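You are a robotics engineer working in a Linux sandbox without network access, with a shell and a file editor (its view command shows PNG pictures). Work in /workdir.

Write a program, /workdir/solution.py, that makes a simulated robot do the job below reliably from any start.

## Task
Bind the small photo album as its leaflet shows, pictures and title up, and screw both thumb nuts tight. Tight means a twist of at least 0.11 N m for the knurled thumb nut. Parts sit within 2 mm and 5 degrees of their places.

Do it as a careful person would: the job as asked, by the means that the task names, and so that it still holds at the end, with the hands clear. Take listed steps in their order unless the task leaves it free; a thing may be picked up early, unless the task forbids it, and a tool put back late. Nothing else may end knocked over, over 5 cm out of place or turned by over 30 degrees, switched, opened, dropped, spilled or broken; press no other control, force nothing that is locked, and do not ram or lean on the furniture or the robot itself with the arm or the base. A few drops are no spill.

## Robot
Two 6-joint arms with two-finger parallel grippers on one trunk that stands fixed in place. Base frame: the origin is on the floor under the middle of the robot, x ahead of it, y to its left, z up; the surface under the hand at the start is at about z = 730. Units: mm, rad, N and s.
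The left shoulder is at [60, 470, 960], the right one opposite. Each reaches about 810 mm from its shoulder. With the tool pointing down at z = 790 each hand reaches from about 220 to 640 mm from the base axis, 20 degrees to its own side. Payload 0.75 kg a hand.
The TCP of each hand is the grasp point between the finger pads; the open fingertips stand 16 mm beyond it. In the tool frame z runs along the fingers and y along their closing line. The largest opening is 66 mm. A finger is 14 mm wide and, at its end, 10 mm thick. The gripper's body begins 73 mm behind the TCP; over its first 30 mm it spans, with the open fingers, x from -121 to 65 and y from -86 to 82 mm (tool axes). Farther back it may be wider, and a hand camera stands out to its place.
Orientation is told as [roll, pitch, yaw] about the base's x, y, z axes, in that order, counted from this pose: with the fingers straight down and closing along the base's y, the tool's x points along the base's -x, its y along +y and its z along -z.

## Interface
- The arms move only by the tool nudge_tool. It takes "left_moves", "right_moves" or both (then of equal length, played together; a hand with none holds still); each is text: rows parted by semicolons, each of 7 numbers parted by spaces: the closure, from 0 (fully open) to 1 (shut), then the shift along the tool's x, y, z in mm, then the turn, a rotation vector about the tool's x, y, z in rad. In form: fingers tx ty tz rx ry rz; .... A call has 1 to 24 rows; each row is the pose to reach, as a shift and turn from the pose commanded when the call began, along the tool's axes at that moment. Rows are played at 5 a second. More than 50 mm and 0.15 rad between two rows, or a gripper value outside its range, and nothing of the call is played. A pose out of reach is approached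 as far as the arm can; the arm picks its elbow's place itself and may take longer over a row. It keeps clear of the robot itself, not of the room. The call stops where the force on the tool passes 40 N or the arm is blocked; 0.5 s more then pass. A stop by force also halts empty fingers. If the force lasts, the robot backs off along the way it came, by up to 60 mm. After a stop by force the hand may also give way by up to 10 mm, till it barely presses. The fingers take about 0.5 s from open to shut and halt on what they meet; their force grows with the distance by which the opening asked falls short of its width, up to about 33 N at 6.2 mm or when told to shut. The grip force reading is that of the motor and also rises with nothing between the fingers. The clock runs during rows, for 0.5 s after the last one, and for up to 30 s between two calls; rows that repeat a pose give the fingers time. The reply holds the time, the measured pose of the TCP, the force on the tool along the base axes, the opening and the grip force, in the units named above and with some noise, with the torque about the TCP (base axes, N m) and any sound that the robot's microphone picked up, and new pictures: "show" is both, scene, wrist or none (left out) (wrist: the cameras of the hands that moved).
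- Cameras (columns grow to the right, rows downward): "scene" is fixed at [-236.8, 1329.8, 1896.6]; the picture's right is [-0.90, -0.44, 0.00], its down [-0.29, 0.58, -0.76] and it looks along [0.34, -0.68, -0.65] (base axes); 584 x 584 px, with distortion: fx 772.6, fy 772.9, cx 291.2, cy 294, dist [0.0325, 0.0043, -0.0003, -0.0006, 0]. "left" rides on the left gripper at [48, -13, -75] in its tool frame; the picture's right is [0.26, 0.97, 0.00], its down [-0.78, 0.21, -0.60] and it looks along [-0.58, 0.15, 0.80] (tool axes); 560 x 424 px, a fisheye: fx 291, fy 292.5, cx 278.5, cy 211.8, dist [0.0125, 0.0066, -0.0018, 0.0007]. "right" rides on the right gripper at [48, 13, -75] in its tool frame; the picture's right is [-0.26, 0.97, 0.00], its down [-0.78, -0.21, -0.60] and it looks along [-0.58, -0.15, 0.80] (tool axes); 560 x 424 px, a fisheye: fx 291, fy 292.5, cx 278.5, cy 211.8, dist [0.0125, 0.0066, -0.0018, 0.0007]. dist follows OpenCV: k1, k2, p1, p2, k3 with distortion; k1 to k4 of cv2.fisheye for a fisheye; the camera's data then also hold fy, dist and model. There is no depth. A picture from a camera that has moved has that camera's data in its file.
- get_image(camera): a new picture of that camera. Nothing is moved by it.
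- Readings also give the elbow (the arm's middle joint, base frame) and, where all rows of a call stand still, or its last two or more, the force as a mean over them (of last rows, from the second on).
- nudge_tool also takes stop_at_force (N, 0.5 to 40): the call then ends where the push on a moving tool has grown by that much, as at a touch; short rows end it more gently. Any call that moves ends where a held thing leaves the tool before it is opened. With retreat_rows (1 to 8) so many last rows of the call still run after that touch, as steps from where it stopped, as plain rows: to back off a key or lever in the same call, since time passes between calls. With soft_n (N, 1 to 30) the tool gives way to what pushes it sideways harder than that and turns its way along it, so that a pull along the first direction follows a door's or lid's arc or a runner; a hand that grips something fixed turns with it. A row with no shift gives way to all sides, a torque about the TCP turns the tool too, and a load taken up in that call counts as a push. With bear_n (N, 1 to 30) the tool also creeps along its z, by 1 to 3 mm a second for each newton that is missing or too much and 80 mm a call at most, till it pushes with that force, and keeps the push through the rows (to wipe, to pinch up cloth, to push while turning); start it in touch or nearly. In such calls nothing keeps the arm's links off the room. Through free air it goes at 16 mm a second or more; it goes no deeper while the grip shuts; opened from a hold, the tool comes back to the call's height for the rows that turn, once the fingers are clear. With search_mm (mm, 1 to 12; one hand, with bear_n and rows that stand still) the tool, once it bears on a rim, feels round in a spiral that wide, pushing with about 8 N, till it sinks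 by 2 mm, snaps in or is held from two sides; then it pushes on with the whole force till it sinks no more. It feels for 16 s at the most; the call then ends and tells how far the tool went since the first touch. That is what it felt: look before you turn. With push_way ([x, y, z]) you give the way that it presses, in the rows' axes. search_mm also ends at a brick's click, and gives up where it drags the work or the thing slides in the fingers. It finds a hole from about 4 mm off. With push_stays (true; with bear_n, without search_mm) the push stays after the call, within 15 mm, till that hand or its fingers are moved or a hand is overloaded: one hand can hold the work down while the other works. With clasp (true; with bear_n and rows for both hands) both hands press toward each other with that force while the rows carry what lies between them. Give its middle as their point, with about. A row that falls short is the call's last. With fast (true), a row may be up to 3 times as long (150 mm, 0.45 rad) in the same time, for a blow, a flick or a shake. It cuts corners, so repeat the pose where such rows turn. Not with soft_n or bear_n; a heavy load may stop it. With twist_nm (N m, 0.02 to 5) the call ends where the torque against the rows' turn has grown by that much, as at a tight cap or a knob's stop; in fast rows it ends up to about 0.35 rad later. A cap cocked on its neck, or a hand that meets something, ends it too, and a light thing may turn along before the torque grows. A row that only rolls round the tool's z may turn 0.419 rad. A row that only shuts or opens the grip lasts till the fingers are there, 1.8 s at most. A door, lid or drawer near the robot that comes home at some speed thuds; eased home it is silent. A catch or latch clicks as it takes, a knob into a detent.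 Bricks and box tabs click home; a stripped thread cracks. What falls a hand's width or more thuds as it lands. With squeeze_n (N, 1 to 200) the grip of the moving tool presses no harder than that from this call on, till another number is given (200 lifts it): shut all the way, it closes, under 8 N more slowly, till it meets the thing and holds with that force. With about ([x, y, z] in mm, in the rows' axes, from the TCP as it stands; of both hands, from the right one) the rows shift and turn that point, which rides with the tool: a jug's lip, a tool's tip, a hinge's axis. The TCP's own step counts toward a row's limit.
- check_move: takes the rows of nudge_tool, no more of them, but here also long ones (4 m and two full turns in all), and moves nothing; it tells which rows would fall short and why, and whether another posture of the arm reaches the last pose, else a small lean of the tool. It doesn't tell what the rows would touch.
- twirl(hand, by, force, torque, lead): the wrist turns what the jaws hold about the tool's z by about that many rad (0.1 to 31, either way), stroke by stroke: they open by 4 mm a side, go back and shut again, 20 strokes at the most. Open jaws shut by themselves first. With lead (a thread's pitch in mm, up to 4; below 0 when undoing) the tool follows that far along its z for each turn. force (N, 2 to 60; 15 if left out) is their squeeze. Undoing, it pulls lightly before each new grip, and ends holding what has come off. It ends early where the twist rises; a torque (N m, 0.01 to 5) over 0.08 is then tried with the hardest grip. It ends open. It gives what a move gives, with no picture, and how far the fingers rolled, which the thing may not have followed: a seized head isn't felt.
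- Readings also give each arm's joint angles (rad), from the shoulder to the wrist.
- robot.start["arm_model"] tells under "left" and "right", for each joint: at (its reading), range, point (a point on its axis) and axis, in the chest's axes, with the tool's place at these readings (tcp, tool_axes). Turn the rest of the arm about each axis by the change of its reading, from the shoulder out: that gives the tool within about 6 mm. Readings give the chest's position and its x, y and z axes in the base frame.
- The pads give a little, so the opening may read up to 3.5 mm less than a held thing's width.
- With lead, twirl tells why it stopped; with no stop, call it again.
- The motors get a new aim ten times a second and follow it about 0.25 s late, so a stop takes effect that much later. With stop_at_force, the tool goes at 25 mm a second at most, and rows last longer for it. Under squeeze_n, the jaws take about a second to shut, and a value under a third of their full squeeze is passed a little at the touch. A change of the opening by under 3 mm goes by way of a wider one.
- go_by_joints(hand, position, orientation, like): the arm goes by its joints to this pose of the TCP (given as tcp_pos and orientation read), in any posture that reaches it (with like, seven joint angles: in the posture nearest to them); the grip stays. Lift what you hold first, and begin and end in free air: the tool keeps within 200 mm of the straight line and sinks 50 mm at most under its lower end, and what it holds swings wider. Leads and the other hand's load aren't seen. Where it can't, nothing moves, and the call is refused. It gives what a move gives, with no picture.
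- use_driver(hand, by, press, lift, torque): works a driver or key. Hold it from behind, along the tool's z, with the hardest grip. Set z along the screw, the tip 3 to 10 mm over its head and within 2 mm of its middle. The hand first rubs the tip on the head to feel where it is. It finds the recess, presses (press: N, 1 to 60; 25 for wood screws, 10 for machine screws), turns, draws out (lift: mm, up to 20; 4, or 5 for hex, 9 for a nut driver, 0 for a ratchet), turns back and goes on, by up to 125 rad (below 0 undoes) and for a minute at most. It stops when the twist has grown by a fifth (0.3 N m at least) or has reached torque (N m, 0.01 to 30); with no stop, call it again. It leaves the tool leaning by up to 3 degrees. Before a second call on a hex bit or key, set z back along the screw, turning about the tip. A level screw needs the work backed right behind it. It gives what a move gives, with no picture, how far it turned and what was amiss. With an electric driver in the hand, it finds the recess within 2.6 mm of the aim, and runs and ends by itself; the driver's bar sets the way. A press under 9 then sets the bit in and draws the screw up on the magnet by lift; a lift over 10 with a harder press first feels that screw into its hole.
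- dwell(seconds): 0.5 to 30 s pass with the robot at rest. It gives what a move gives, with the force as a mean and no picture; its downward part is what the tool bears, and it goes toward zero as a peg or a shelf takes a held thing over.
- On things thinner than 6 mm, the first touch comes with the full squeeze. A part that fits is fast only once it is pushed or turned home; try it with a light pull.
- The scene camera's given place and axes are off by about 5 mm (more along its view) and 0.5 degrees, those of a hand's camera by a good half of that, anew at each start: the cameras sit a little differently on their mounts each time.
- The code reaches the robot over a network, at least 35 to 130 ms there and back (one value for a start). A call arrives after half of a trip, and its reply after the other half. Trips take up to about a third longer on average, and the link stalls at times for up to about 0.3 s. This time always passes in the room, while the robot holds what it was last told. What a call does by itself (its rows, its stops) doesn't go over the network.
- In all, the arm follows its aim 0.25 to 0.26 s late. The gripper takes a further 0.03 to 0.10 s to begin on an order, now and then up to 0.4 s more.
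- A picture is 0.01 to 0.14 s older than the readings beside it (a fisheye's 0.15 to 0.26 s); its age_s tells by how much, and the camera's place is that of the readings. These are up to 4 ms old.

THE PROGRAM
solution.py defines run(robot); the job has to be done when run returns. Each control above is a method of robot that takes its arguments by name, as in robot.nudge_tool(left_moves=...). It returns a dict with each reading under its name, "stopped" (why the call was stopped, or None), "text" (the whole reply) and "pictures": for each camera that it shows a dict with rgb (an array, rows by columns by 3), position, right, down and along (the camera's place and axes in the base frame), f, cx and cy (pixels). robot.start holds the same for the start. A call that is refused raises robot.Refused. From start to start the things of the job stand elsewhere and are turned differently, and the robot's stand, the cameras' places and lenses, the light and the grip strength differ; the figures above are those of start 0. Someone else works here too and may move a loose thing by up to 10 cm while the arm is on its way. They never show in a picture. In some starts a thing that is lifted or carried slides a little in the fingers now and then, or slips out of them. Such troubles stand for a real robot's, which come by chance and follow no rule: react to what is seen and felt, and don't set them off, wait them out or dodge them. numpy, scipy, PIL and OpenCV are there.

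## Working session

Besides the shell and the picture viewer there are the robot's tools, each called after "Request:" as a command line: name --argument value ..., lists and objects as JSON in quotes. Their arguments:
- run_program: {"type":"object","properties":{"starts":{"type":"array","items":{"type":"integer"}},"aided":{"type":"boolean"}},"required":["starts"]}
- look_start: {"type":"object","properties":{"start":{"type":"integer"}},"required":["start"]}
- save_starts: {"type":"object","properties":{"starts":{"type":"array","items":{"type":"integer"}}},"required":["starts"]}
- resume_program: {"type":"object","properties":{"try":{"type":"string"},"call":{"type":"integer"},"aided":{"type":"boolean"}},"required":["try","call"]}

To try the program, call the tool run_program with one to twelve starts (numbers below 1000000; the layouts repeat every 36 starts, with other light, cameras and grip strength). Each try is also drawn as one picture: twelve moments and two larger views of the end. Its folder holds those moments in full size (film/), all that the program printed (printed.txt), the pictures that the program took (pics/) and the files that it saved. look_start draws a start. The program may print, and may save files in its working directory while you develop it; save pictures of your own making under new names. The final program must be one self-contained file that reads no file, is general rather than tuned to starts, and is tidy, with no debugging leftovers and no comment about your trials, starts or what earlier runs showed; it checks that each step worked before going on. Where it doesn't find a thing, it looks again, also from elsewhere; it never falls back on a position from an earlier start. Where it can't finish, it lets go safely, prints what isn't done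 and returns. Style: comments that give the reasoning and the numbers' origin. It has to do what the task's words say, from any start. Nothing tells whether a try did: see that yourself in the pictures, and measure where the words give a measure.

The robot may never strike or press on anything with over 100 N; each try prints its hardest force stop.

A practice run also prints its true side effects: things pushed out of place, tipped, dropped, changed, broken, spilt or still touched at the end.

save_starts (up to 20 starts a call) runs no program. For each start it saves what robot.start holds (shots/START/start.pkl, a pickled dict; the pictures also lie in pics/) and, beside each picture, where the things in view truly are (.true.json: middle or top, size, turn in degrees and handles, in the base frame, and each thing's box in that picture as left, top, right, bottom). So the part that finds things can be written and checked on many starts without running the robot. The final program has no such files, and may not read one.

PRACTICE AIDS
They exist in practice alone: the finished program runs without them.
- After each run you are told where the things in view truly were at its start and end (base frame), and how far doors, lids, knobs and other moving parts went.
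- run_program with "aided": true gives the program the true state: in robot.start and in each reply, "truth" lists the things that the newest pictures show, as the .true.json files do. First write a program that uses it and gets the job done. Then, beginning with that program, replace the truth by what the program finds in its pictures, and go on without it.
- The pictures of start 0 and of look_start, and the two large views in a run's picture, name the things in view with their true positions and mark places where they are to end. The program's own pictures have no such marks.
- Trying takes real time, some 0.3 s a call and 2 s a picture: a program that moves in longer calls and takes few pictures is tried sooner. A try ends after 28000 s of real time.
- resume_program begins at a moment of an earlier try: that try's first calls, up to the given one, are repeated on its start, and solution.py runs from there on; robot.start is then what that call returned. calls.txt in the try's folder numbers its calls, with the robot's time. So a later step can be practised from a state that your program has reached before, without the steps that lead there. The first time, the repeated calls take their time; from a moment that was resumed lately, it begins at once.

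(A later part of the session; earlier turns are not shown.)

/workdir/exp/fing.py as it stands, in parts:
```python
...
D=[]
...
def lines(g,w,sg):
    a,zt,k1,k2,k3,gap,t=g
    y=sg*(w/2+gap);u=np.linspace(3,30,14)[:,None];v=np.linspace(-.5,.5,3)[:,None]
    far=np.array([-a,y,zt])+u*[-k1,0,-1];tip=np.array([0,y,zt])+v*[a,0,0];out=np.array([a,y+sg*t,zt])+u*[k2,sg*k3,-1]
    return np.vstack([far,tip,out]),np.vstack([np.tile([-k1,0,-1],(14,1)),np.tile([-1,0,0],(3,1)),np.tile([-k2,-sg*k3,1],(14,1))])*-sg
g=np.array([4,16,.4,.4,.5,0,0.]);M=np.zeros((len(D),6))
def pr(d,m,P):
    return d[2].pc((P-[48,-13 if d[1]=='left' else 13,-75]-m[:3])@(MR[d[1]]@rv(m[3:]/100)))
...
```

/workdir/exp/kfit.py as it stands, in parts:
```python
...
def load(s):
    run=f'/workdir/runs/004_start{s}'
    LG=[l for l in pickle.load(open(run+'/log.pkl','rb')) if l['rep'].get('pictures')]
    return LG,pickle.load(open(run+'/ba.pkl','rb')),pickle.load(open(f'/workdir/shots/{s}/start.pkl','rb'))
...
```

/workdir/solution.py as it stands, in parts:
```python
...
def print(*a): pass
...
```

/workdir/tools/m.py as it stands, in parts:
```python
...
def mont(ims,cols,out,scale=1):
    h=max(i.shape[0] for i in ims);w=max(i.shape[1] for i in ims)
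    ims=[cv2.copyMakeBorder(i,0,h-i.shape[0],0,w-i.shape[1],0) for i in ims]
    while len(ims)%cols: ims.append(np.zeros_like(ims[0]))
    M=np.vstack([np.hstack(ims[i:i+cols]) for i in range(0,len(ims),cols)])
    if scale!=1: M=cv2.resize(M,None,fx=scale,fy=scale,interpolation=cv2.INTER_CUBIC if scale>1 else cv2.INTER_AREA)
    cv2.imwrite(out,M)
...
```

View /workdir/view/a.png

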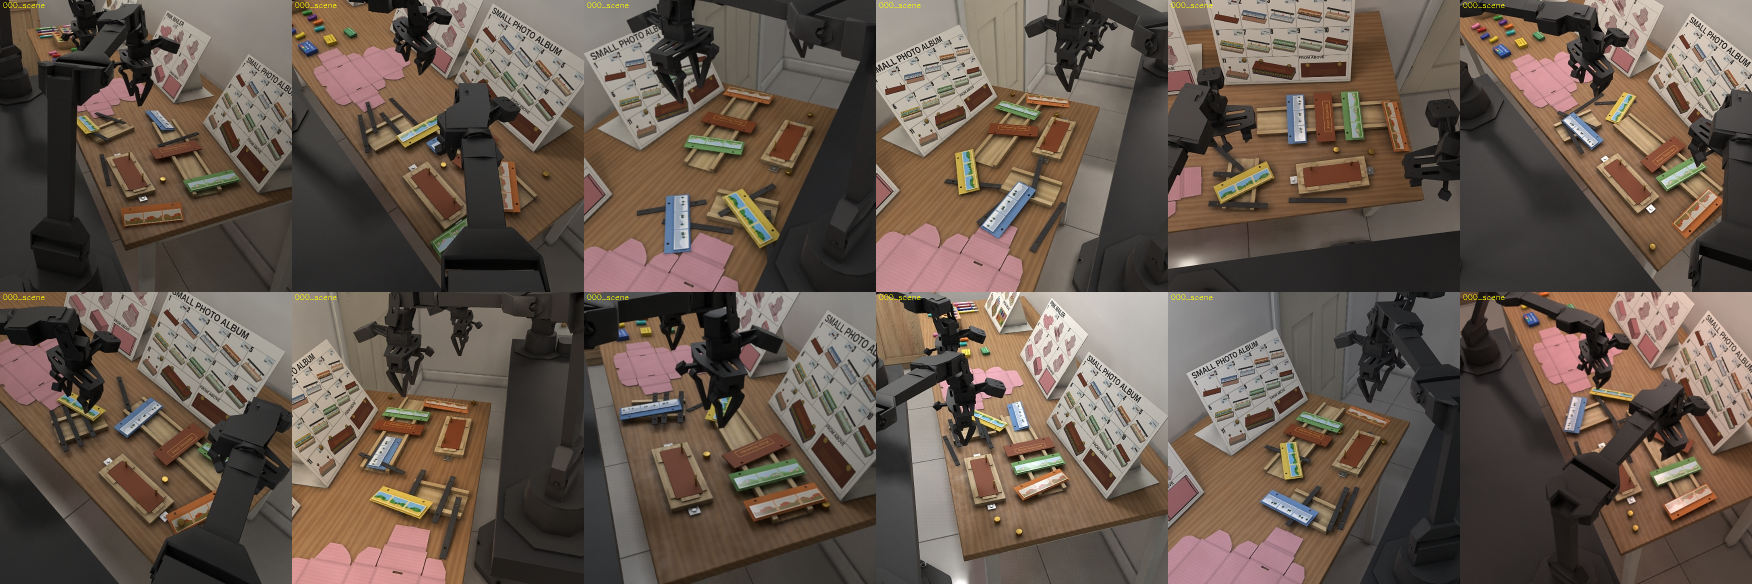

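```bash
cd /workdir/exp; cat > fing2.py <<'E'
from fing import *
def meas(d,m,g,rad):
    out=[]
    for k,(im,w) in enumerate(d[3]):
        L=cv2.GaussianBlur(im.astype(np.float32),(0,0),.7)
        for sg in (1,-1):
            P,T=lines(g,w,sg);u=pr(d,m,P);t=pr(d,m,P+T*.1)-u;t/=np.linalg.norm(t,axis=1)[:,None];n=np.c_[t[:,1],-t[:,0]]
            c=pr(d,m,np.array([0,sg*(w/2+3),0.]));
            s=np.arange(-rad-2,rad+2.01,.5)
            for i in range(len(P)):
                if k>0 and (i<14 and (i>5 or w<20) or i>=17): continue
                nn=n[i]*SG
                X=u[i]+s[:,None]*nn;v=map_coordinates(L,[X[:,1],X[:,0]],order=1)
                gr=(v[2:]-v[:-2])/(v[:-2]+v[2:]+20);ga=v[2:]-v[:-2];j=np.argmax(gr[3:-3])+3;j=j-2+np.argmax(ga[j-2:j+3])
                if gr[j]>.06 and 0<j<len(ga)-1:
                    den=ga[j-1]-2*ga[j]+ga[j+1];o=s[j+1]+(.25*(ga[j-1]-ga[j+1])/den if den<0 else 0)
                    out.append((k,sg,i,u[i]+o*nn,nn))
    return out
d=D[0];P,T=lines(g,66,1);u=pr(d,np.zeros(6),P);t=pr(d,np.zeros(6),P+T*.1)-u;SG=np.sign(np.array([t[5,1],-t[5,0]])@(u[5]-u[22]));print(SG)
def res(d,m,g,E):
    U={(k,sg):pr(d,m,lines(g,d[3][k][1],sg)[0]) for k in range(3) for sg in (1,-1)}
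    return np.array([(U[k,sg][i]-x)@n for k,sg,i,x,n in E])
for rad in [22,12,5,3]:
    EE=[meas(d,m,g,rad) for d,m in zip(D,M)]
    def f(x): return np.concatenate([res(d,m,x[:7],E) for d,m,E in zip(D,x[7:].reshape(-1,6),EE)]+[(x[7:].reshape(-1,6)*[.1,.1,.1,.6,.6,.6]).ravel(),[(x[1]-16)*.0]])
    from scipy.sparse import lil_matrix
    n=sum(map(len,EE));S=lil_matrix((n+6*len(D)+1,7+6*len(D)));S[:n,:7]=1;a=0
    for i,E in enumerate(EE): S[a:a+len(E),7+6*i:13+6*i]=1;a+=len(E);S[n+6*i:n+6*i+6,7+6*i:13+6*i]=1
    o=least_squares(f,np.r_[g,M.ravel()],jac_sparsity=S,loss='cauchy',f_scale=max(.5,rad/5),max_nfev=25);g=o.x[:7];M=o.x[7:].reshape(-1,6)
    print(rad,g,np.median(abs(o.fun[:n])),n)
print(np.round(M,1));print(M.mean(0),M.std(0))
pickle.dump((g,M),open('fing.pkl','wb'))
sys.path.insert(0,'/workdir/tools');from m import mont
o=[]
for d,m in zip(D[2:4],M[2:4]):
    for im,w in d[3]:
        I=cv2.cvtColor(cv2.resize(np.clip(im[110:260,130:430]*1.6,0,255).astype(np.uint8),None,fx=2,fy=2,interpolation=cv2.INTER_CUBIC),8)
        for sg in (1,-1):
            for p in pr(d,m,lines(g,w,sg)[0]):cv2.circle(I,tuple(((p-[130,110]+.5)*2).astype(int).tolist()),1,(0,0,255))
        o.append(I)
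mont(o,3,'/workdir/view/a.png')
E
time python fing2.py
```

```text
[[65.7, 25.5, 15.3], [66.0, 24.8, 15.2], [66.0, 25.3, 15.2], [65.7, 24.9, 15.1]]
1.0
22 [ 6.69 18.95 -0.05  0.21  0.32  1.33  0.53] 1.9357847004532711 2031
12 [ 6.54 19.05  0.03  0.22  0.41  1.16  0.56] 1.3192341607564566 2034
5 [ 6.51 19.17  0.04  0.22  0.39  1.13  0.61] 1.0022468370690873 1952
3 [ 6.5  19.2   0.04  0.21  0.41  1.14  0.63] 0.8004573858633968 1861
[[ 0.9 -0.2  0.1  0.6  0.  -0. ]
 [ 0.1 -1.2 -0.1 -0.4 -1.2  0.1]
 [ 1.1  0.7  0.   0.6  0.9 -0.1]
 [-0.3 -1.5 -0.2 -0.6 -1.6  0.2]
 [-0.1  1.7 -0.2 -0.5  1.7 -0.4]
 [ 0.4 -0.6 -0.   0.  -0.7 -0. ]
 [-0.6  0.3  0.1 -0.5  0.2 -0.2]
 [ 0.3 -0.9 -0.1 -0.1 -1.   0.2]
 [ 0.1 -1.4  0.1  0.3 -1.4 -0. ]
 [ 0.4 -0.9 -0.2 -0.1 -1.   0.1]
 [-0.4  0.3 -0.5 -0.6  0.3 -0.1]
 [-1.3 -0.2 -0.2 -0.9  0.1 -0.2]
 [-0.9  0.   0.  -0.7 -0.2 -0.1]
 [-1.4 -0.6 -0.3 -1.3 -0.2 -0. ]
 [ 0.7  0.3  0.4  0.5  0.6 -0. ]
 [-1.5 -0.2 -0.3 -1.3  0.2  0.1]
 [-0.4  0.2 -0.2 -0.5  0.1 -0.1]
 [ 0.   0.4 -0.3 -0.1  0.4  0.1]
 [-0.4  0.9 -0.5 -0.8  0.7 -0.1]
 [-1.1  0.2 -0.  -0.8  0.4  0.1]
 [-0.5  0.5  0.1 -0.5  0.3 -0. ]
 [-1.3 -0.  -0.3 -1.   0.4  0.2]
 [-0.4 -0.3 -0.3 -0.4 -0.4 -0.1]
 [ 0.3  1.7  0.3  0.6  1.4 -0. ]]
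[-0.27 -0.03 -0.11 -0.35 -0.   -0.02] [0.71 0.82 0.22 0.55 0.81 0.13]
real	1m6.351s
user	1m4.912s
sys	0m1.172s
```

View /workdir/view/a.png

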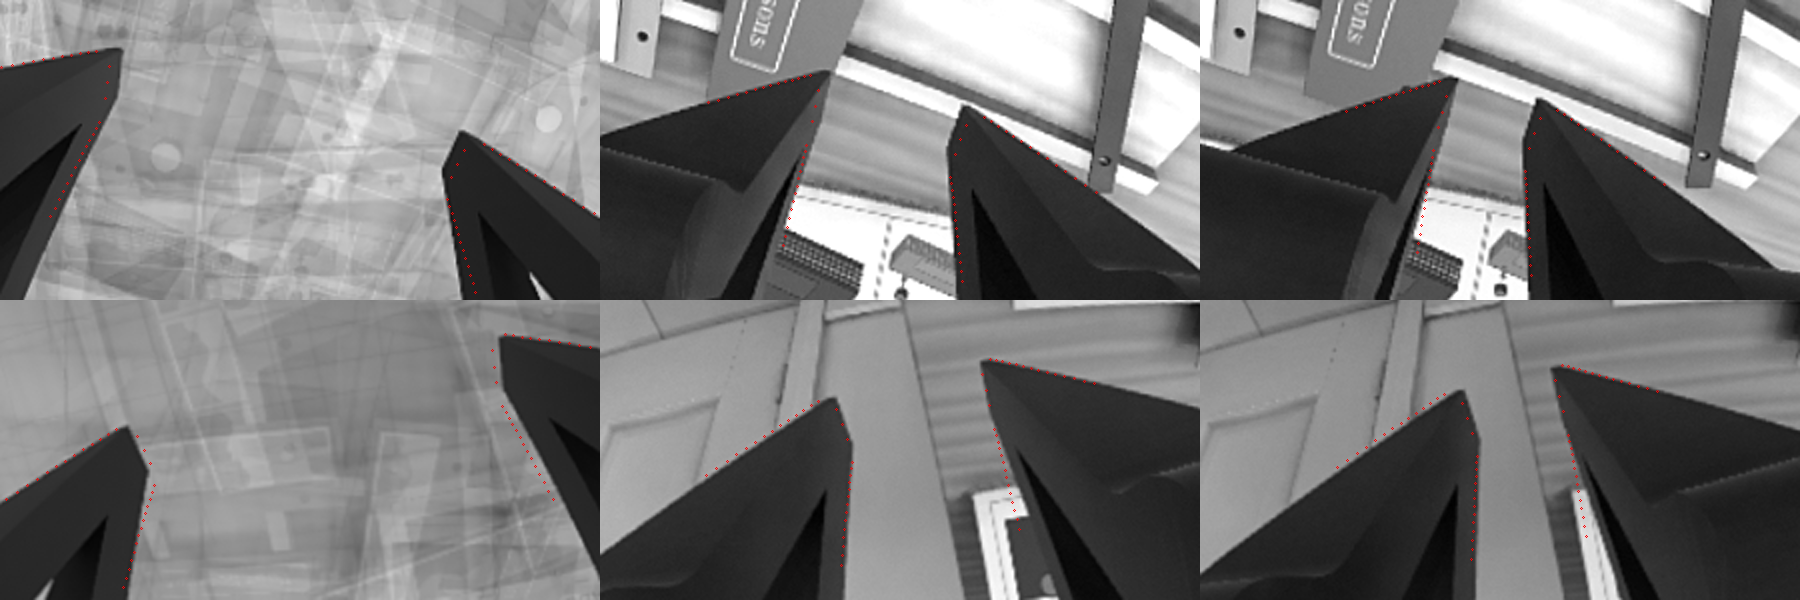

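```bash
cd /workdir/exp; python - <<'E'
s=open('fing2.py').read()
a=s.index("for rad in [22");b=s.index("print(np.round(M,1))")
s=s[:a]+'''g=np.array([5,16,.1,.2,.4,0,0.5])
for rad in [22,22,12,12,5,3,3]:
    EE=[meas(d,m,g,rad) for d,m in zip(D,M)]
    for it in range(4):
        N=7+6*len(D);H=np.zeros((N,N));b=np.zeros(N);al=[]
        for i,(d,E) in enumerate(zip(D,EE)):
            x=np.r_[g,M[i]];r=res(d,x[7:],x[:7],E);Jm=np.array([(res(d,(x+e)[7:],(x+e)[:7],E)-r)/1e-4 for e in np.eye(13)*1e-4]).T
            w=1/(1+(r/max(.5,rad/4))**2)/.5**2/4;I=np.r_[:7,7+6*i:13+6*i];H[np.ix_(I,I)]+=Jm.T@(Jm*w[:,None]);b[I]+=Jm.T@(w*r);al+=list(r)
        pw=np.r_[0,1e4,0,0,0,1e4,0,np.tile([1/9,1/9,1/9,4,4,4],len(D))];x=np.r_[g,M.ravel()];x0=np.zeros(N);x0[1]=16
        pw[1]=pw[5]=FIX
        x-=np.linalg.solve(H+np.diag(pw+1e-3),b+pw*(x-x0));g=x[:7];M=x[7:].reshape(-1,6)
    print(rad,g,np.median(np.abs(al)),len(al))
'''+s[b:]
s=s.replace("def meas","FIX=float(sys.argv[1])\ndef meas")
open('fing2.py','w').write(s)
E
time python fing2.py 0.01
```

```text
[[65.7, 25.5, 15.3], [66.0, 24.8, 15.2], [66.0, 25.3, 15.2], [65.7, 24.9, 15.1]]
1.0
22 [ 5.92 17.51  0.18  0.24  0.32  0.59 -3.49] 0.3966974037876835 2034
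22 [ 5.57 17.45  0.17  0.25  0.28  0.3  -4.  ] 0.27083545668439746 1986
12 [ 5.52 17.25  0.17  0.25  0.29  0.24 -3.21] 0.260959101686999 1930
12 [ 5.54 17.26  0.17  0.24  0.3   0.24 -3.42] 0.2732750537947961 1971
5 [ 5.42 17.14  0.18  0.24  0.31  0.22 -2.49] 0.26436956663086997 1962
3 [ 5.3  17.05  0.19  0.24  0.32  0.22 -1.59] 0.24790077233547197 1982
3 [ 5.27 17.03  0.19  0.24  0.32  0.22 -1.47] 0.24847611514233822 2018
[[-1.6  0.1 -0.8  0.4 -0.2 -0.9]
 [-2.  -3.1 -2.6 -0.   0.2  0.2]
 [ 0.9  1.5 -6.5  0.2 -0.  -0.7]
 [-4.3 -4.4  2.4  0.2  0.1  0.5]
 [-0.9  4.7 -6.5  0.   0.  -0.7]
 [-2.4 -2.  -0.   0.1  0.2  0.2]
 [-5.4  1.8  5.2  0.  -0.3 -0.8]
 [-0.9 -2.7 -5.  -0.   0.1  0.6]
 [-3.2 -2.5  0.6  0.2 -0.3 -1.3]
 [-1.8 -2.3 -1.9  0.   0.2  0.7]
 [-2.5  0.6 -4.6  0.2 -0.2 -0.8]
 [-8.7 -2.7  5.2 -0.2  0.3  0.6]
 [-5.5  0.9  3.8  0.  -0.3 -0.6]
 [-6.9 -2.7  4.3 -0.1  0.3  0.8]
 [-3.   1.4  4.3  0.2 -0.2 -0.6]
 [-5.9 -1.2  2.3 -0.2  0.4  0.5]
 [-3.5  0.9 -0.3 -0.1 -0.2 -0.6]
 [-2.3  0.4 -2.9  0.   0.2  0.9]
 [-2.3  1.7 -4.9  0.  -0.1 -0.9]
 [-8.6 -0.4  3.4 -0.2  0.4  0.5]
 [-5.3  1.8  4.5  0.3 -0.2 -0.4]
 [-5.2 -0.4  0.6 -0.2  0.3  0.9]
 [-3.2 -0.2 -2.   0.1 -0.2 -0.9]
 [-3.   2.6  1.2  0.2  0.3  0.9]]
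[-3.65 -0.26 -0.    0.06  0.03 -0.08] [2.34 2.15 3.7  0.16 0.23 0.72]
real	0m25.320s
user	0m24.740s
sys	0m0.811s
```

View /workdir/view/a.png

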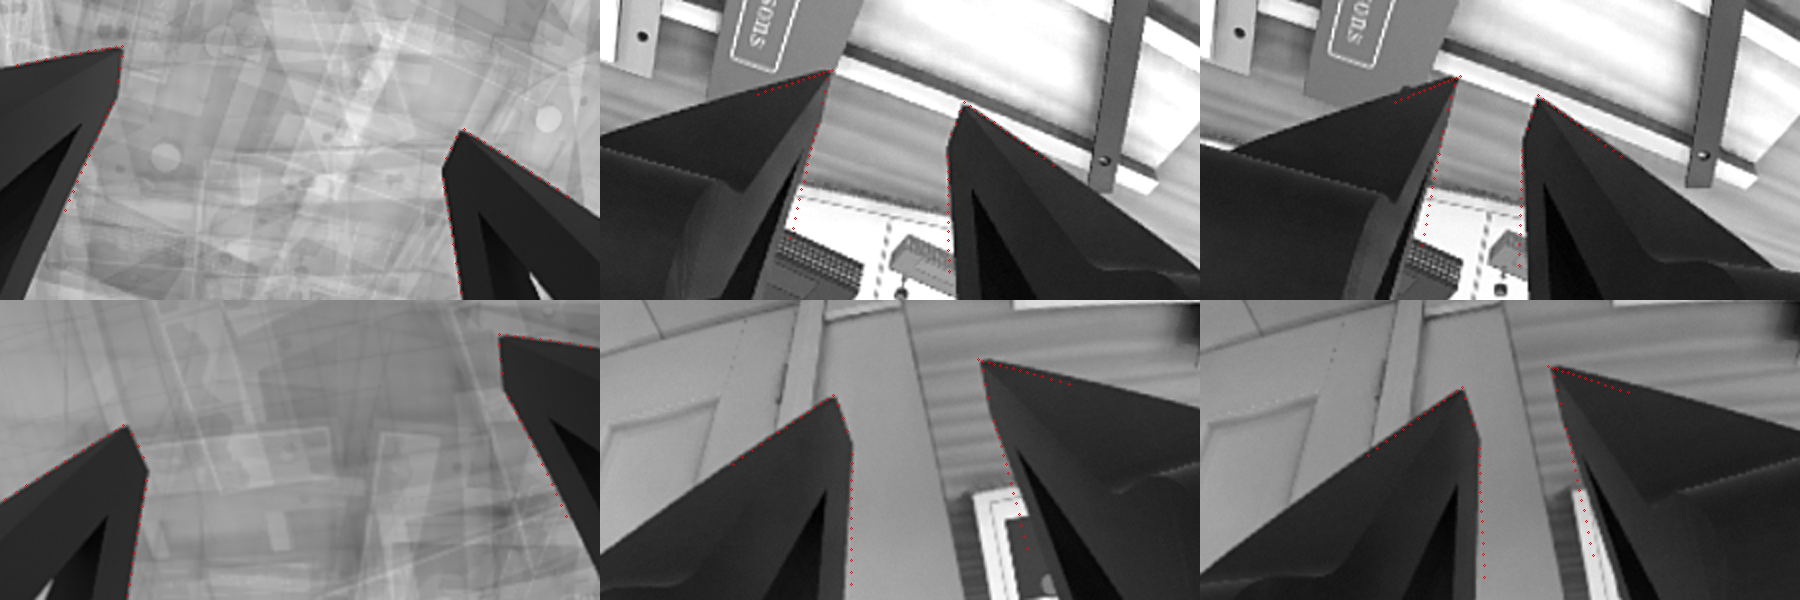

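```bash
cd /workdir/exp; cat > fing3.py <<'E'
from fing import *
def lines(g,w,sg):
    x1,z1,g1,x2,z2,g2,k1,k4,k2,k3=g
    A=np.array([x1,sg*(w/2+g1),z1]);B=np.array([x2,sg*(w/2+g2),z2]);u=np.linspace(3,22,14)[:,None];v=np.array([.3,.5,.7])[:,None]
    d1=np.array([-k1,sg*k4,-1]);d2=np.array([k2,sg*k3,-1])
    return np.vstack([B+u*d1,A+v*(B-A),A+u*d2]),np.vstack([np.tile(d1,(14,1)),np.tile(B-A,(3,1)),np.tile(-d2,(14,1))])*-sg
def gg(g,d,sg):
    near=(sg<0)==(d[1]=='left')
    if MODE==0: return g[:10]
    if MODE==1: return g[:10] if near else g[10:]
    return g[:10] if sg>0 else g[10:]
MODE=int(sys.argv[1])
def meas(d,m,g,rad):
    out=[]
    for k,(im,w) in enumerate(d[3]):
        L=cv2.GaussianBlur(im.astype(np.float32),(0,0),.7)
        for sg in (1,-1):
            near=(sg<0)==(d[1]=='left')
            if k==0:w=66
            P,T=lines(gg(g,d,sg),w,sg);u=pr(d,m,P);t=pr(d,m,P+T*.01)-u;t/=np.linalg.norm(t,axis=1)[:,None];n=np.c_[t[:,1],-t[:,0]]
            s=np.arange(-rad-2,rad+2.01,.5)
            for i in range(len(P)):
                if k>0 and (i<14 and (i>5 or w<20 or near) or i>=17 and near or near and w<20): continue
                nn=n[i]
                X=u[i]+s[:,None]*nn;v=map_coordinates(L,[X[:,1],X[:,0]],order=1)
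                gr=(v[2:]-v[:-2])/(v[:-2]+v[2:]+20);ga=v[2:]-v[:-2];j=np.argmax(gr[3:-3])+3;j=j-2+np.argmax(ga[j-2:j+3])
                if gr[j]>.06 and 0<j<len(ga)-1:
                    den=ga[j-1]-2*ga[j]+ga[j+1];o=s[j+1]+(.25*(ga[j-1]-ga[j+1])/den if den<0 else 0)
                    out.append((k,sg,i,u[i]+o*nn,nn))
    return out
def res(d,m,g,E):
    U={(k,sg):pr(d,m,lines(gg(g,d,sg),d[3][k][1] if k else 66,sg)[0]) for k in range(3) for sg in (1,-1)}
    return np.array([(U[k,sg][i]-x)@n for k,sg,i,x,n in E])
_,M=pickle.load(open('fing.pkl','rb'));M[:,0]+=3.65;M[:,3:]=0
g0=np.tile([8.9,17,0,-1.6,17,.2,.19,0,.24,.3],2);g=g0.copy()
for rad in [6,4,3,3]:
    EE=[meas(d,m,g,rad) for d,m in zip(D,M)]
    for it in range(3):
        N=20+6*len(D);H=np.zeros((N,N));b=np.zeros(N);al=[]
        for i,(d,E) in enumerate(zip(D,EE)):
            x=np.r_[g,M[i]];r=res(d,x[20:],x[:20],E);Jm=np.array([(res(d,(x+e)[20:],(x+e)[:20],E)-r)/1e-4 for e in np.eye(26)*1e-4]).T
            w=1/(1+(r/max(.5,rad/4))**2)/.3**2/4;I=np.r_[:20,20+6*i:26+6*i];H[np.ix_(I,I)]+=Jm.T@(Jm*w[:,None]);b[I]+=Jm.T@(w*r);al+=list(r)
        pw=np.r_[np.tile([.01,.01,1,.01,.01,1,1,1e3,1,1],2),np.tile([1/6,1/6,1/12,9,9,9],len(D))];x=np.r_[g,M.ravel()];x0=np.r_[g0,np.zeros(N-20)]
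        x-=np.linalg.solve(H+np.diag(pw+1e-3),b+pw*(x-x0));g=x[:20];M=x[20:].reshape(-1,6)
    print(rad,g,np.median(np.abs(al)),len(al))
print(M[::2].mean(0),M[1::2].mean(0),M.std(0))
pickle.dump((g,M),open(f'fing{MODE}.pkl','wb'))
E
for m in 0 1; do python fing3.py $m | tail -3 & done; wait
```

```text
3 [ 8.68 16.81  0.11 -1.36 16.03 -0.12  0.35  0.09  0.19  0.48  8.9  17.    0.   -1.6  17.    0.2   0.19  0.    0.24  0.3 ] 0.1025395998158092 2499
3 [ 8.69 16.79  0.11 -1.36 16.03 -0.12  0.35  0.09  0.19  0.49  8.9  17.    0.   -1.6  17.    0.2   0.19  0.    0.24  0.3 ] 0.09715426764035495 2498
[ 0.73  0.55 -0.57  0.04  0.13 -0.2 ] [-0.73 -1.1   0.58 -0.04 -0.07  0.07] [2.5  1.92 3.69 0.13 0.13 0.24]
3 [ 8.95 16.35  0.52 -1.32 16.07  0.32  0.27  0.06  0.19  0.45  8.72 16.67 -0.41 -1.48 16.27 -0.49  0.34  0.09  0.18  0.5 ] 0.10235677508641852 2497
3 [ 8.96 16.33  0.52 -1.32 16.08  0.32  0.27  0.06  0.19  0.45  8.71 16.68 -0.41 -1.47 16.26 -0.49  0.34  0.09  0.18  0.5 ] 0.1011693895277306 2497
[ 0.71  0.17 -0.56  0.06  0.06 -0.2 ] [-0.72 -0.7   0.58 -0.04 -0.02  0.05] [2.49 1.77 3.68 0.13 0.09 0.24]
```

```bash
cd /workdir
python - <<'E'
import cv2,sys,json;sys.path.insert(0,'tools');from m import mont
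r='runs/003_start0/pics/'
def z(f,x,y,w=140,h=106): return cv2.resize(cv2.imread(r+f+'_left.png')[y:y+h,x:x+w],None,fx=4,fy=4,interpolation=cv2.INTER_CUBIC)
mont([z('084',190,0),z('084',180,200),z('086',0,160),z('008',110,30),z('008',320,70),z('011',180,160),z('092',230,160),z('090',190,50),z('090',380,30)],3,'view/a.png')
print(open(r+'084_left.json').read())
E
```

```text
{"position": [433.1, 185.3, 868.6], "right": [-0.2476, 0.9689, -0.0086], "down": [0.7703, 0.2023, 0.6046], "along": [0.5875, 0.1431, -0.7965], "f": 291.0, "cx": 278.5, "cy": 211.8, "fy": 292.5, "dist": [0.0125, 0.0066, -0.0018, 0.0007], "model": "fisheye", "age_s": 0.227}
```

View /workdir/view/a.png

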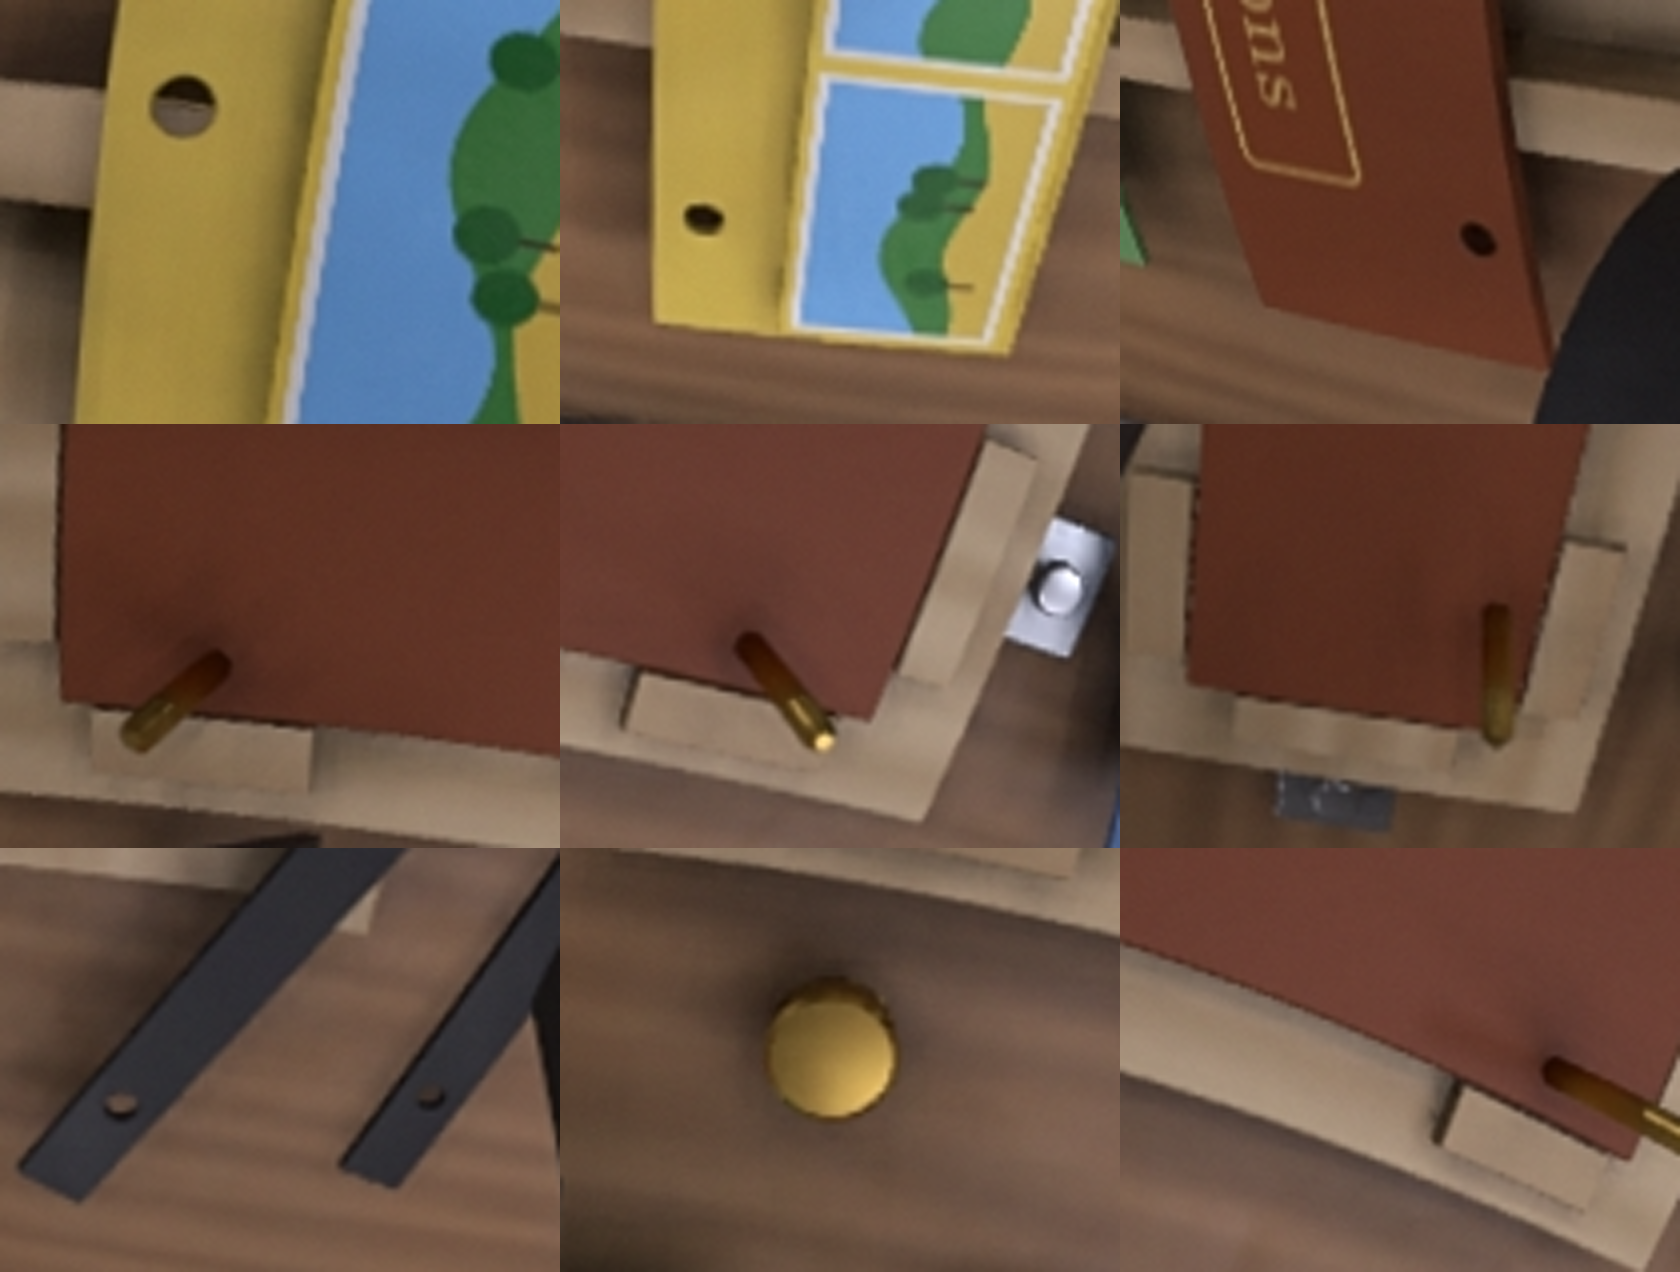

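```bash
mkdir -p /workdir/src; cd /workdir; cat > build.py <<'E'
"""build.py [final] [extra.py]: concatenate src/*.py into solution.py; 'final' strips lines ending '# dbg' and dbg files."""
import glob,sys
final='final' in sys.argv
parts=[open(f).read().strip('\n') for f in sorted(glob.glob('/workdir/src/*.py')) if not(final and 'dbg' in f)]
parts+=[open(f).read() for f in sys.argv[1:] if f.endswith('.py')]
s='\n\n\n'.join(parts)+'\n'
if final: s=''.join(l for l in s.splitlines(True) if not l.rstrip().endswith('# dbg'))
open('/workdir/'+('lib.py' if 'lib' in sys.argv else 'solution.py'),'w').write(s)
E
cat > src/a_geometry.py <<'E'
"""Bind the small photo album: stack its leaves on the two posts and tighten both thumb nuts.

The arms' readings are some millimetres and degrees off, and a hole clears a post by about half a
millimetre. So the program first learns the arms' errors from the hand cameras' pictures of the
parts, then measures every part on the table, in the hand and on the stack by fitting its known
edges to a picture. Units are mm, rad and N; a pose is a 4 x 4 matrix in the base frame.
"""
import itertools

import cv2
import numpy as np
from scipy.spatial.transform import Rotation


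# ------------------------------------------------------------------------------------ geometry

def turn(vector):
    """The rotation matrix of a rotation vector."""
    return cv2.Rodrigues(np.array(vector, float))[0]


def turn_of(matrix):
    """The rotation vector of a rotation matrix."""
    return Rotation.from_matrix(matrix).as_rotvec()


def pose(shift=(0, 0, 0), rotation=(0, 0, 0)):
    """A pose from a shift and a rotation, which is a vector or a matrix."""
    result = np.eye(4)
    result[:3, :3] = turn(rotation) if np.ndim(rotation) == 1 else rotation
    result[:3, 3] = shift
    return result


def inverse(place):
    return pose(-place[:3, 3] @ place[:3, :3], place[:3, :3].T)


def carry(place, points):
    """Points given in a pose's own axes, in the axes that the pose is given in."""
    return np.asarray(points, float) @ place[:3, :3].T + place[:3, 3]


def step_between(start, end):
    """Shift and turn (six numbers) from one pose to another, along the axes of the first."""
    relative = inverse(start) @ end
    return np.r_[relative[:3, 3], turn_of(relative[:3, :3])]


def stepped(place, step):
    return place @ pose(step[:3], step[3:])


def raised(place, height):
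    return pose((0, 0, height)) @ place


def flat_pose(x, y, z, yaw):
    return pose((x, y, z), (0, 0, yaw))


def yaw_of(place):
    return np.arctan2(place[1, 0], place[0, 0])


def lean_of(place):
    """The angle between a pose's z axis and the vertical, whichever way it points."""
    return np.arccos(min(1.0, abs(place[2, 2])))


def spread(*sigmas):
    """A covariance from standard deviations."""
    return np.diag(np.square(np.array(sigmas, float)))


def grid(xs, ys, z=0.0):
    """All points (x, y, z) of a level grid, as an array of rows (y) by columns (x) by 3."""
    x, y = np.meshgrid(xs, ys)
    return np.dstack([x, y, np.full(x.shape, float(z))])
E
cat > src/b_kinematics.py <<'E'
# ---------------------------------------------------------------------------------- kinematics

JOINTS = [0, 1, 3, 4, 5, 6]                 # the third of the seven readings is no real joint
FINGERS_DOWN = np.diag([-1.0, 1.0, -1.0])   # the tool's axes at roll = pitch = yaw = 0

# The hand cameras' nominal places on the tool, from the robot's description.
CAMERA_MOUNT = {"left": pose((48, -13, -75), (-0.5435, -0.4184, 1.265)),
                "right": pose((48, 13, -75), (-0.4489, -0.5823, 1.760))}

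# An arm's errors: six joint offsets (rad), the bend of the four loaded joints under the arm's
# weight (rad at a lever of 300 mm), and the camera's shift and turn on its mount. The spreads
# follow the description: joints off by degrees, the camera by some 3 mm and 0.3 degrees.
ERROR_USUAL = np.r_[np.zeros(6), -0.0015, 0.01, -0.007, -0.005, np.zeros(6)]
ERROR_SIGMA = np.r_[0.02, 0.02, 0.02, 0.04, 0.03, 0.04, [0.004] * 4, 3, 3, 4, [0.003] * 3]


class Kinematics:
    """Turns joint readings into poses and back, as read or with the arm's errors taken out."""

    def __init__(self, start, side):
        model = start["arm_model"][side]
        chest = np.array([0.0, 0.0, round(start["chest position"][2])])
        self.side = side
        self.at = np.array(model["at"])[JOINTS]
        self.limits = np.array(model["range"])[JOINTS]
        self.points = np.array(model["point"])[JOINTS] + chest
        axes = np.array(model["axis"])[JOINTS]
        self.axes = axes / np.linalg.norm(axes, axis=1, keepdims=True)
        self.tool = pose(model["tcp"] + chest, turn_of(np.transpose(model["tool_axes"])))
        self.shoulder = self.points[1]
        self.errors = ERROR_USUAL.copy()

    def chain(self, joints):
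        """The tool's pose as the robot would read it, and each joint's axis and point."""
        place, axes, points = np.eye(4), np.empty((6, 3)), np.empty((6, 3))
        for i in range(6):
            axes[i], points[i] = place[:3, :3] @ self.axes[i], carry(place, self.points[i])
            rotation = turn(self.axes[i] * (joints[i] - self.at[i]))
            place = place @ pose(self.points[i] - rotation @ self.points[i], rotation)
        return place @ self.tool, axes, points

    def read_pose(self, joints):
        return self.chain(joints)[0]

    def jacobian(self, joints):
        """How the tool shifts and turns along the base's axes with each joint."""
        tool, axes, points = self.chain(joints)
        return tool, np.hstack([np.cross(axes, tool[:3, 3] - points), axes]).T

    def joints_for_reading(self, place, seed):
        """The joints nearest to the seed that read as this pose; None if it is out of reach."""
        joints = np.array(seed, float)
        for _ in range(30):
            tool, jacobian = self.jacobian(joints)
            miss = np.r_[place[:3, 3] - tool[:3, 3], turn_of(place[:3, :3] @ tool[:3, :3].T)]
            step = np.linalg.lstsq(jacobian, miss, rcond=None)[0]
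            joints += step * min(1.0, 0.4 / max(abs(step).max(), 1e-9))
            if abs(step).max() < 1e-5:
                return joints
        return None

    def slack(self, joints, errors):
        """By how much each joint truly stands beyond its reading."""
        tool, axes, points = self.chain(joints)

        def lever(joint, weight_at):
            arm = weight_at - points[joint]
            return (arm[0] * axes[joint, 1] - arm[1] * axes[joint, 0]) / 300

        hand, wrist = tool[:3, 3], points[4]
        load = [1.2 * lever(1, points[2]) + (lever(1, wrist) + lever(1, hand)) / 2,
                (lever(2, wrist) + lever(2, hand)) / 2, lever(3, hand), lever(4, hand)]
        return errors[:6] + np.r_[0, errors[6:10] * load, 0]

    def true_pose(self, joints, errors=None):
        errors = self.errors if errors is None else errors
        return self.read_pose(joints + self.slack(joints, errors))

    def mount(self, errors=None):
        """The camera's pose in the tool's axes."""
        errors = self.errors if errors is None else errors
        nominal = CAMERA_MOUNT[self.side]
        return pose(nominal[:3, 3] + errors[10:13], nominal[:3, :3] @ turn(errors[13:]))

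    def camera_pose(self, joints, errors=None):
        return self.true_pose(joints, errors) @ self.mount(errors)
E
python - <<'E'
import pickle
s=pickle.load(open('/workdir/shots/3/start.pkl','rb'));print(s.keys());print({k:v for k,v in s.items() if 'chest' in k})
import numpy as np
print(np.array([pickle.load(open(f'/workdir/shots/{i}/start.pkl','rb'))['chest position'] for i in range(36)]).T)
E
```

```text
dict_keys(['stopped', 'text', 'time', 'left_tcp_pos', 'left_orientation', 'left_wrist_force', 'left_ft_torque', 'left_gripper_width', 'left_gripper_force', 'left_joint angles', 'left_elbow', 'right_tcp_pos', 'right_orientation', 'right_wrist_force', 'right_ft_torque', 'right_gripper_width', 'right_gripper_force', 'right_joint angles', 'right_elbow', 'chest position', 'chest axes', 'pictures', 'arm_model'])
{'chest position': [0.1, 0.1, 959.8], 'chest axes': [[1.0, 0.0, 0.0], [0.0, 1.0, 0.0], [0.0, 0.0, 1.0]]}
[[-2.000e-01 -0.000e+00  1.000e-01  1.000e-01 -0.000e+00  1.000e-01
   1.000e-01 -2.000e-01  1.000e-01  0.000e+00 -1.000e-01 -1.000e-01
  -0.000e+00 -1.000e-01  2.000e-01  0.000e+00  2.000e-01 -0.000e+00
   2.000e-01 -0.000e+00 -0.000e+00 -1.000e-01 -1.000e-01  2.000e-01
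   0.000e+00  2.000e-01 -1.000e-01  0.000e+00 -1.000e-01 -1.000e-01
   2.000e-01  0.000e+00  0.000e+00  1.000e-01 -0.000e+00  1.000e-01]
 [ 2.000e-01 -1.000e-01  1.000e-01  1.000e-01  0.000e+00 -2.000e-01
   0.000e+00 -1.000e-01 -1.000e-01 -0.000e+00 -1.000e-01 -1.000e-01
  -1.000e-01 -0.000e+00 -0.000e+00 -0.000e+00  0.000e+00 -0.000e+00
  -0.000e+00 -1.000e-01 -0.000e+00 -0.000e+00  0.000e+00 -0.000e+00
  -2.000e-01 -1.000e-01 -1.000e-01 -0.000e+00 -0.000e+00  0.000e+00
   1.000e-01 -1.000e-01  0.000e+00 -0.000e+00 -2.000e-01  1.000e-01]
 [ 9.600e+02  9.600e+02  9.601e+02  9.598e+02  9.600e+02  9.600e+02
   9.600e+02  9.598e+02  9.599e+02  9.599e+02  9.599e+02  9.600e+02
   9.600e+02  9.601e+02  9.599e+02  9.602e+02  9.601e+02  9.601e+02
   9.600e+02  9.601e+02  9.601e+02  9.601e+02  9.599e+02  9.599e+02
   9.600e+02  9.600e+02  9.598e+02  9.601e+02  9.600e+02  9.601e+02
   9.602e+02  9.601e+02  9.599e+02  9.601e+02  9.600e+02  9.599e+02]]
```

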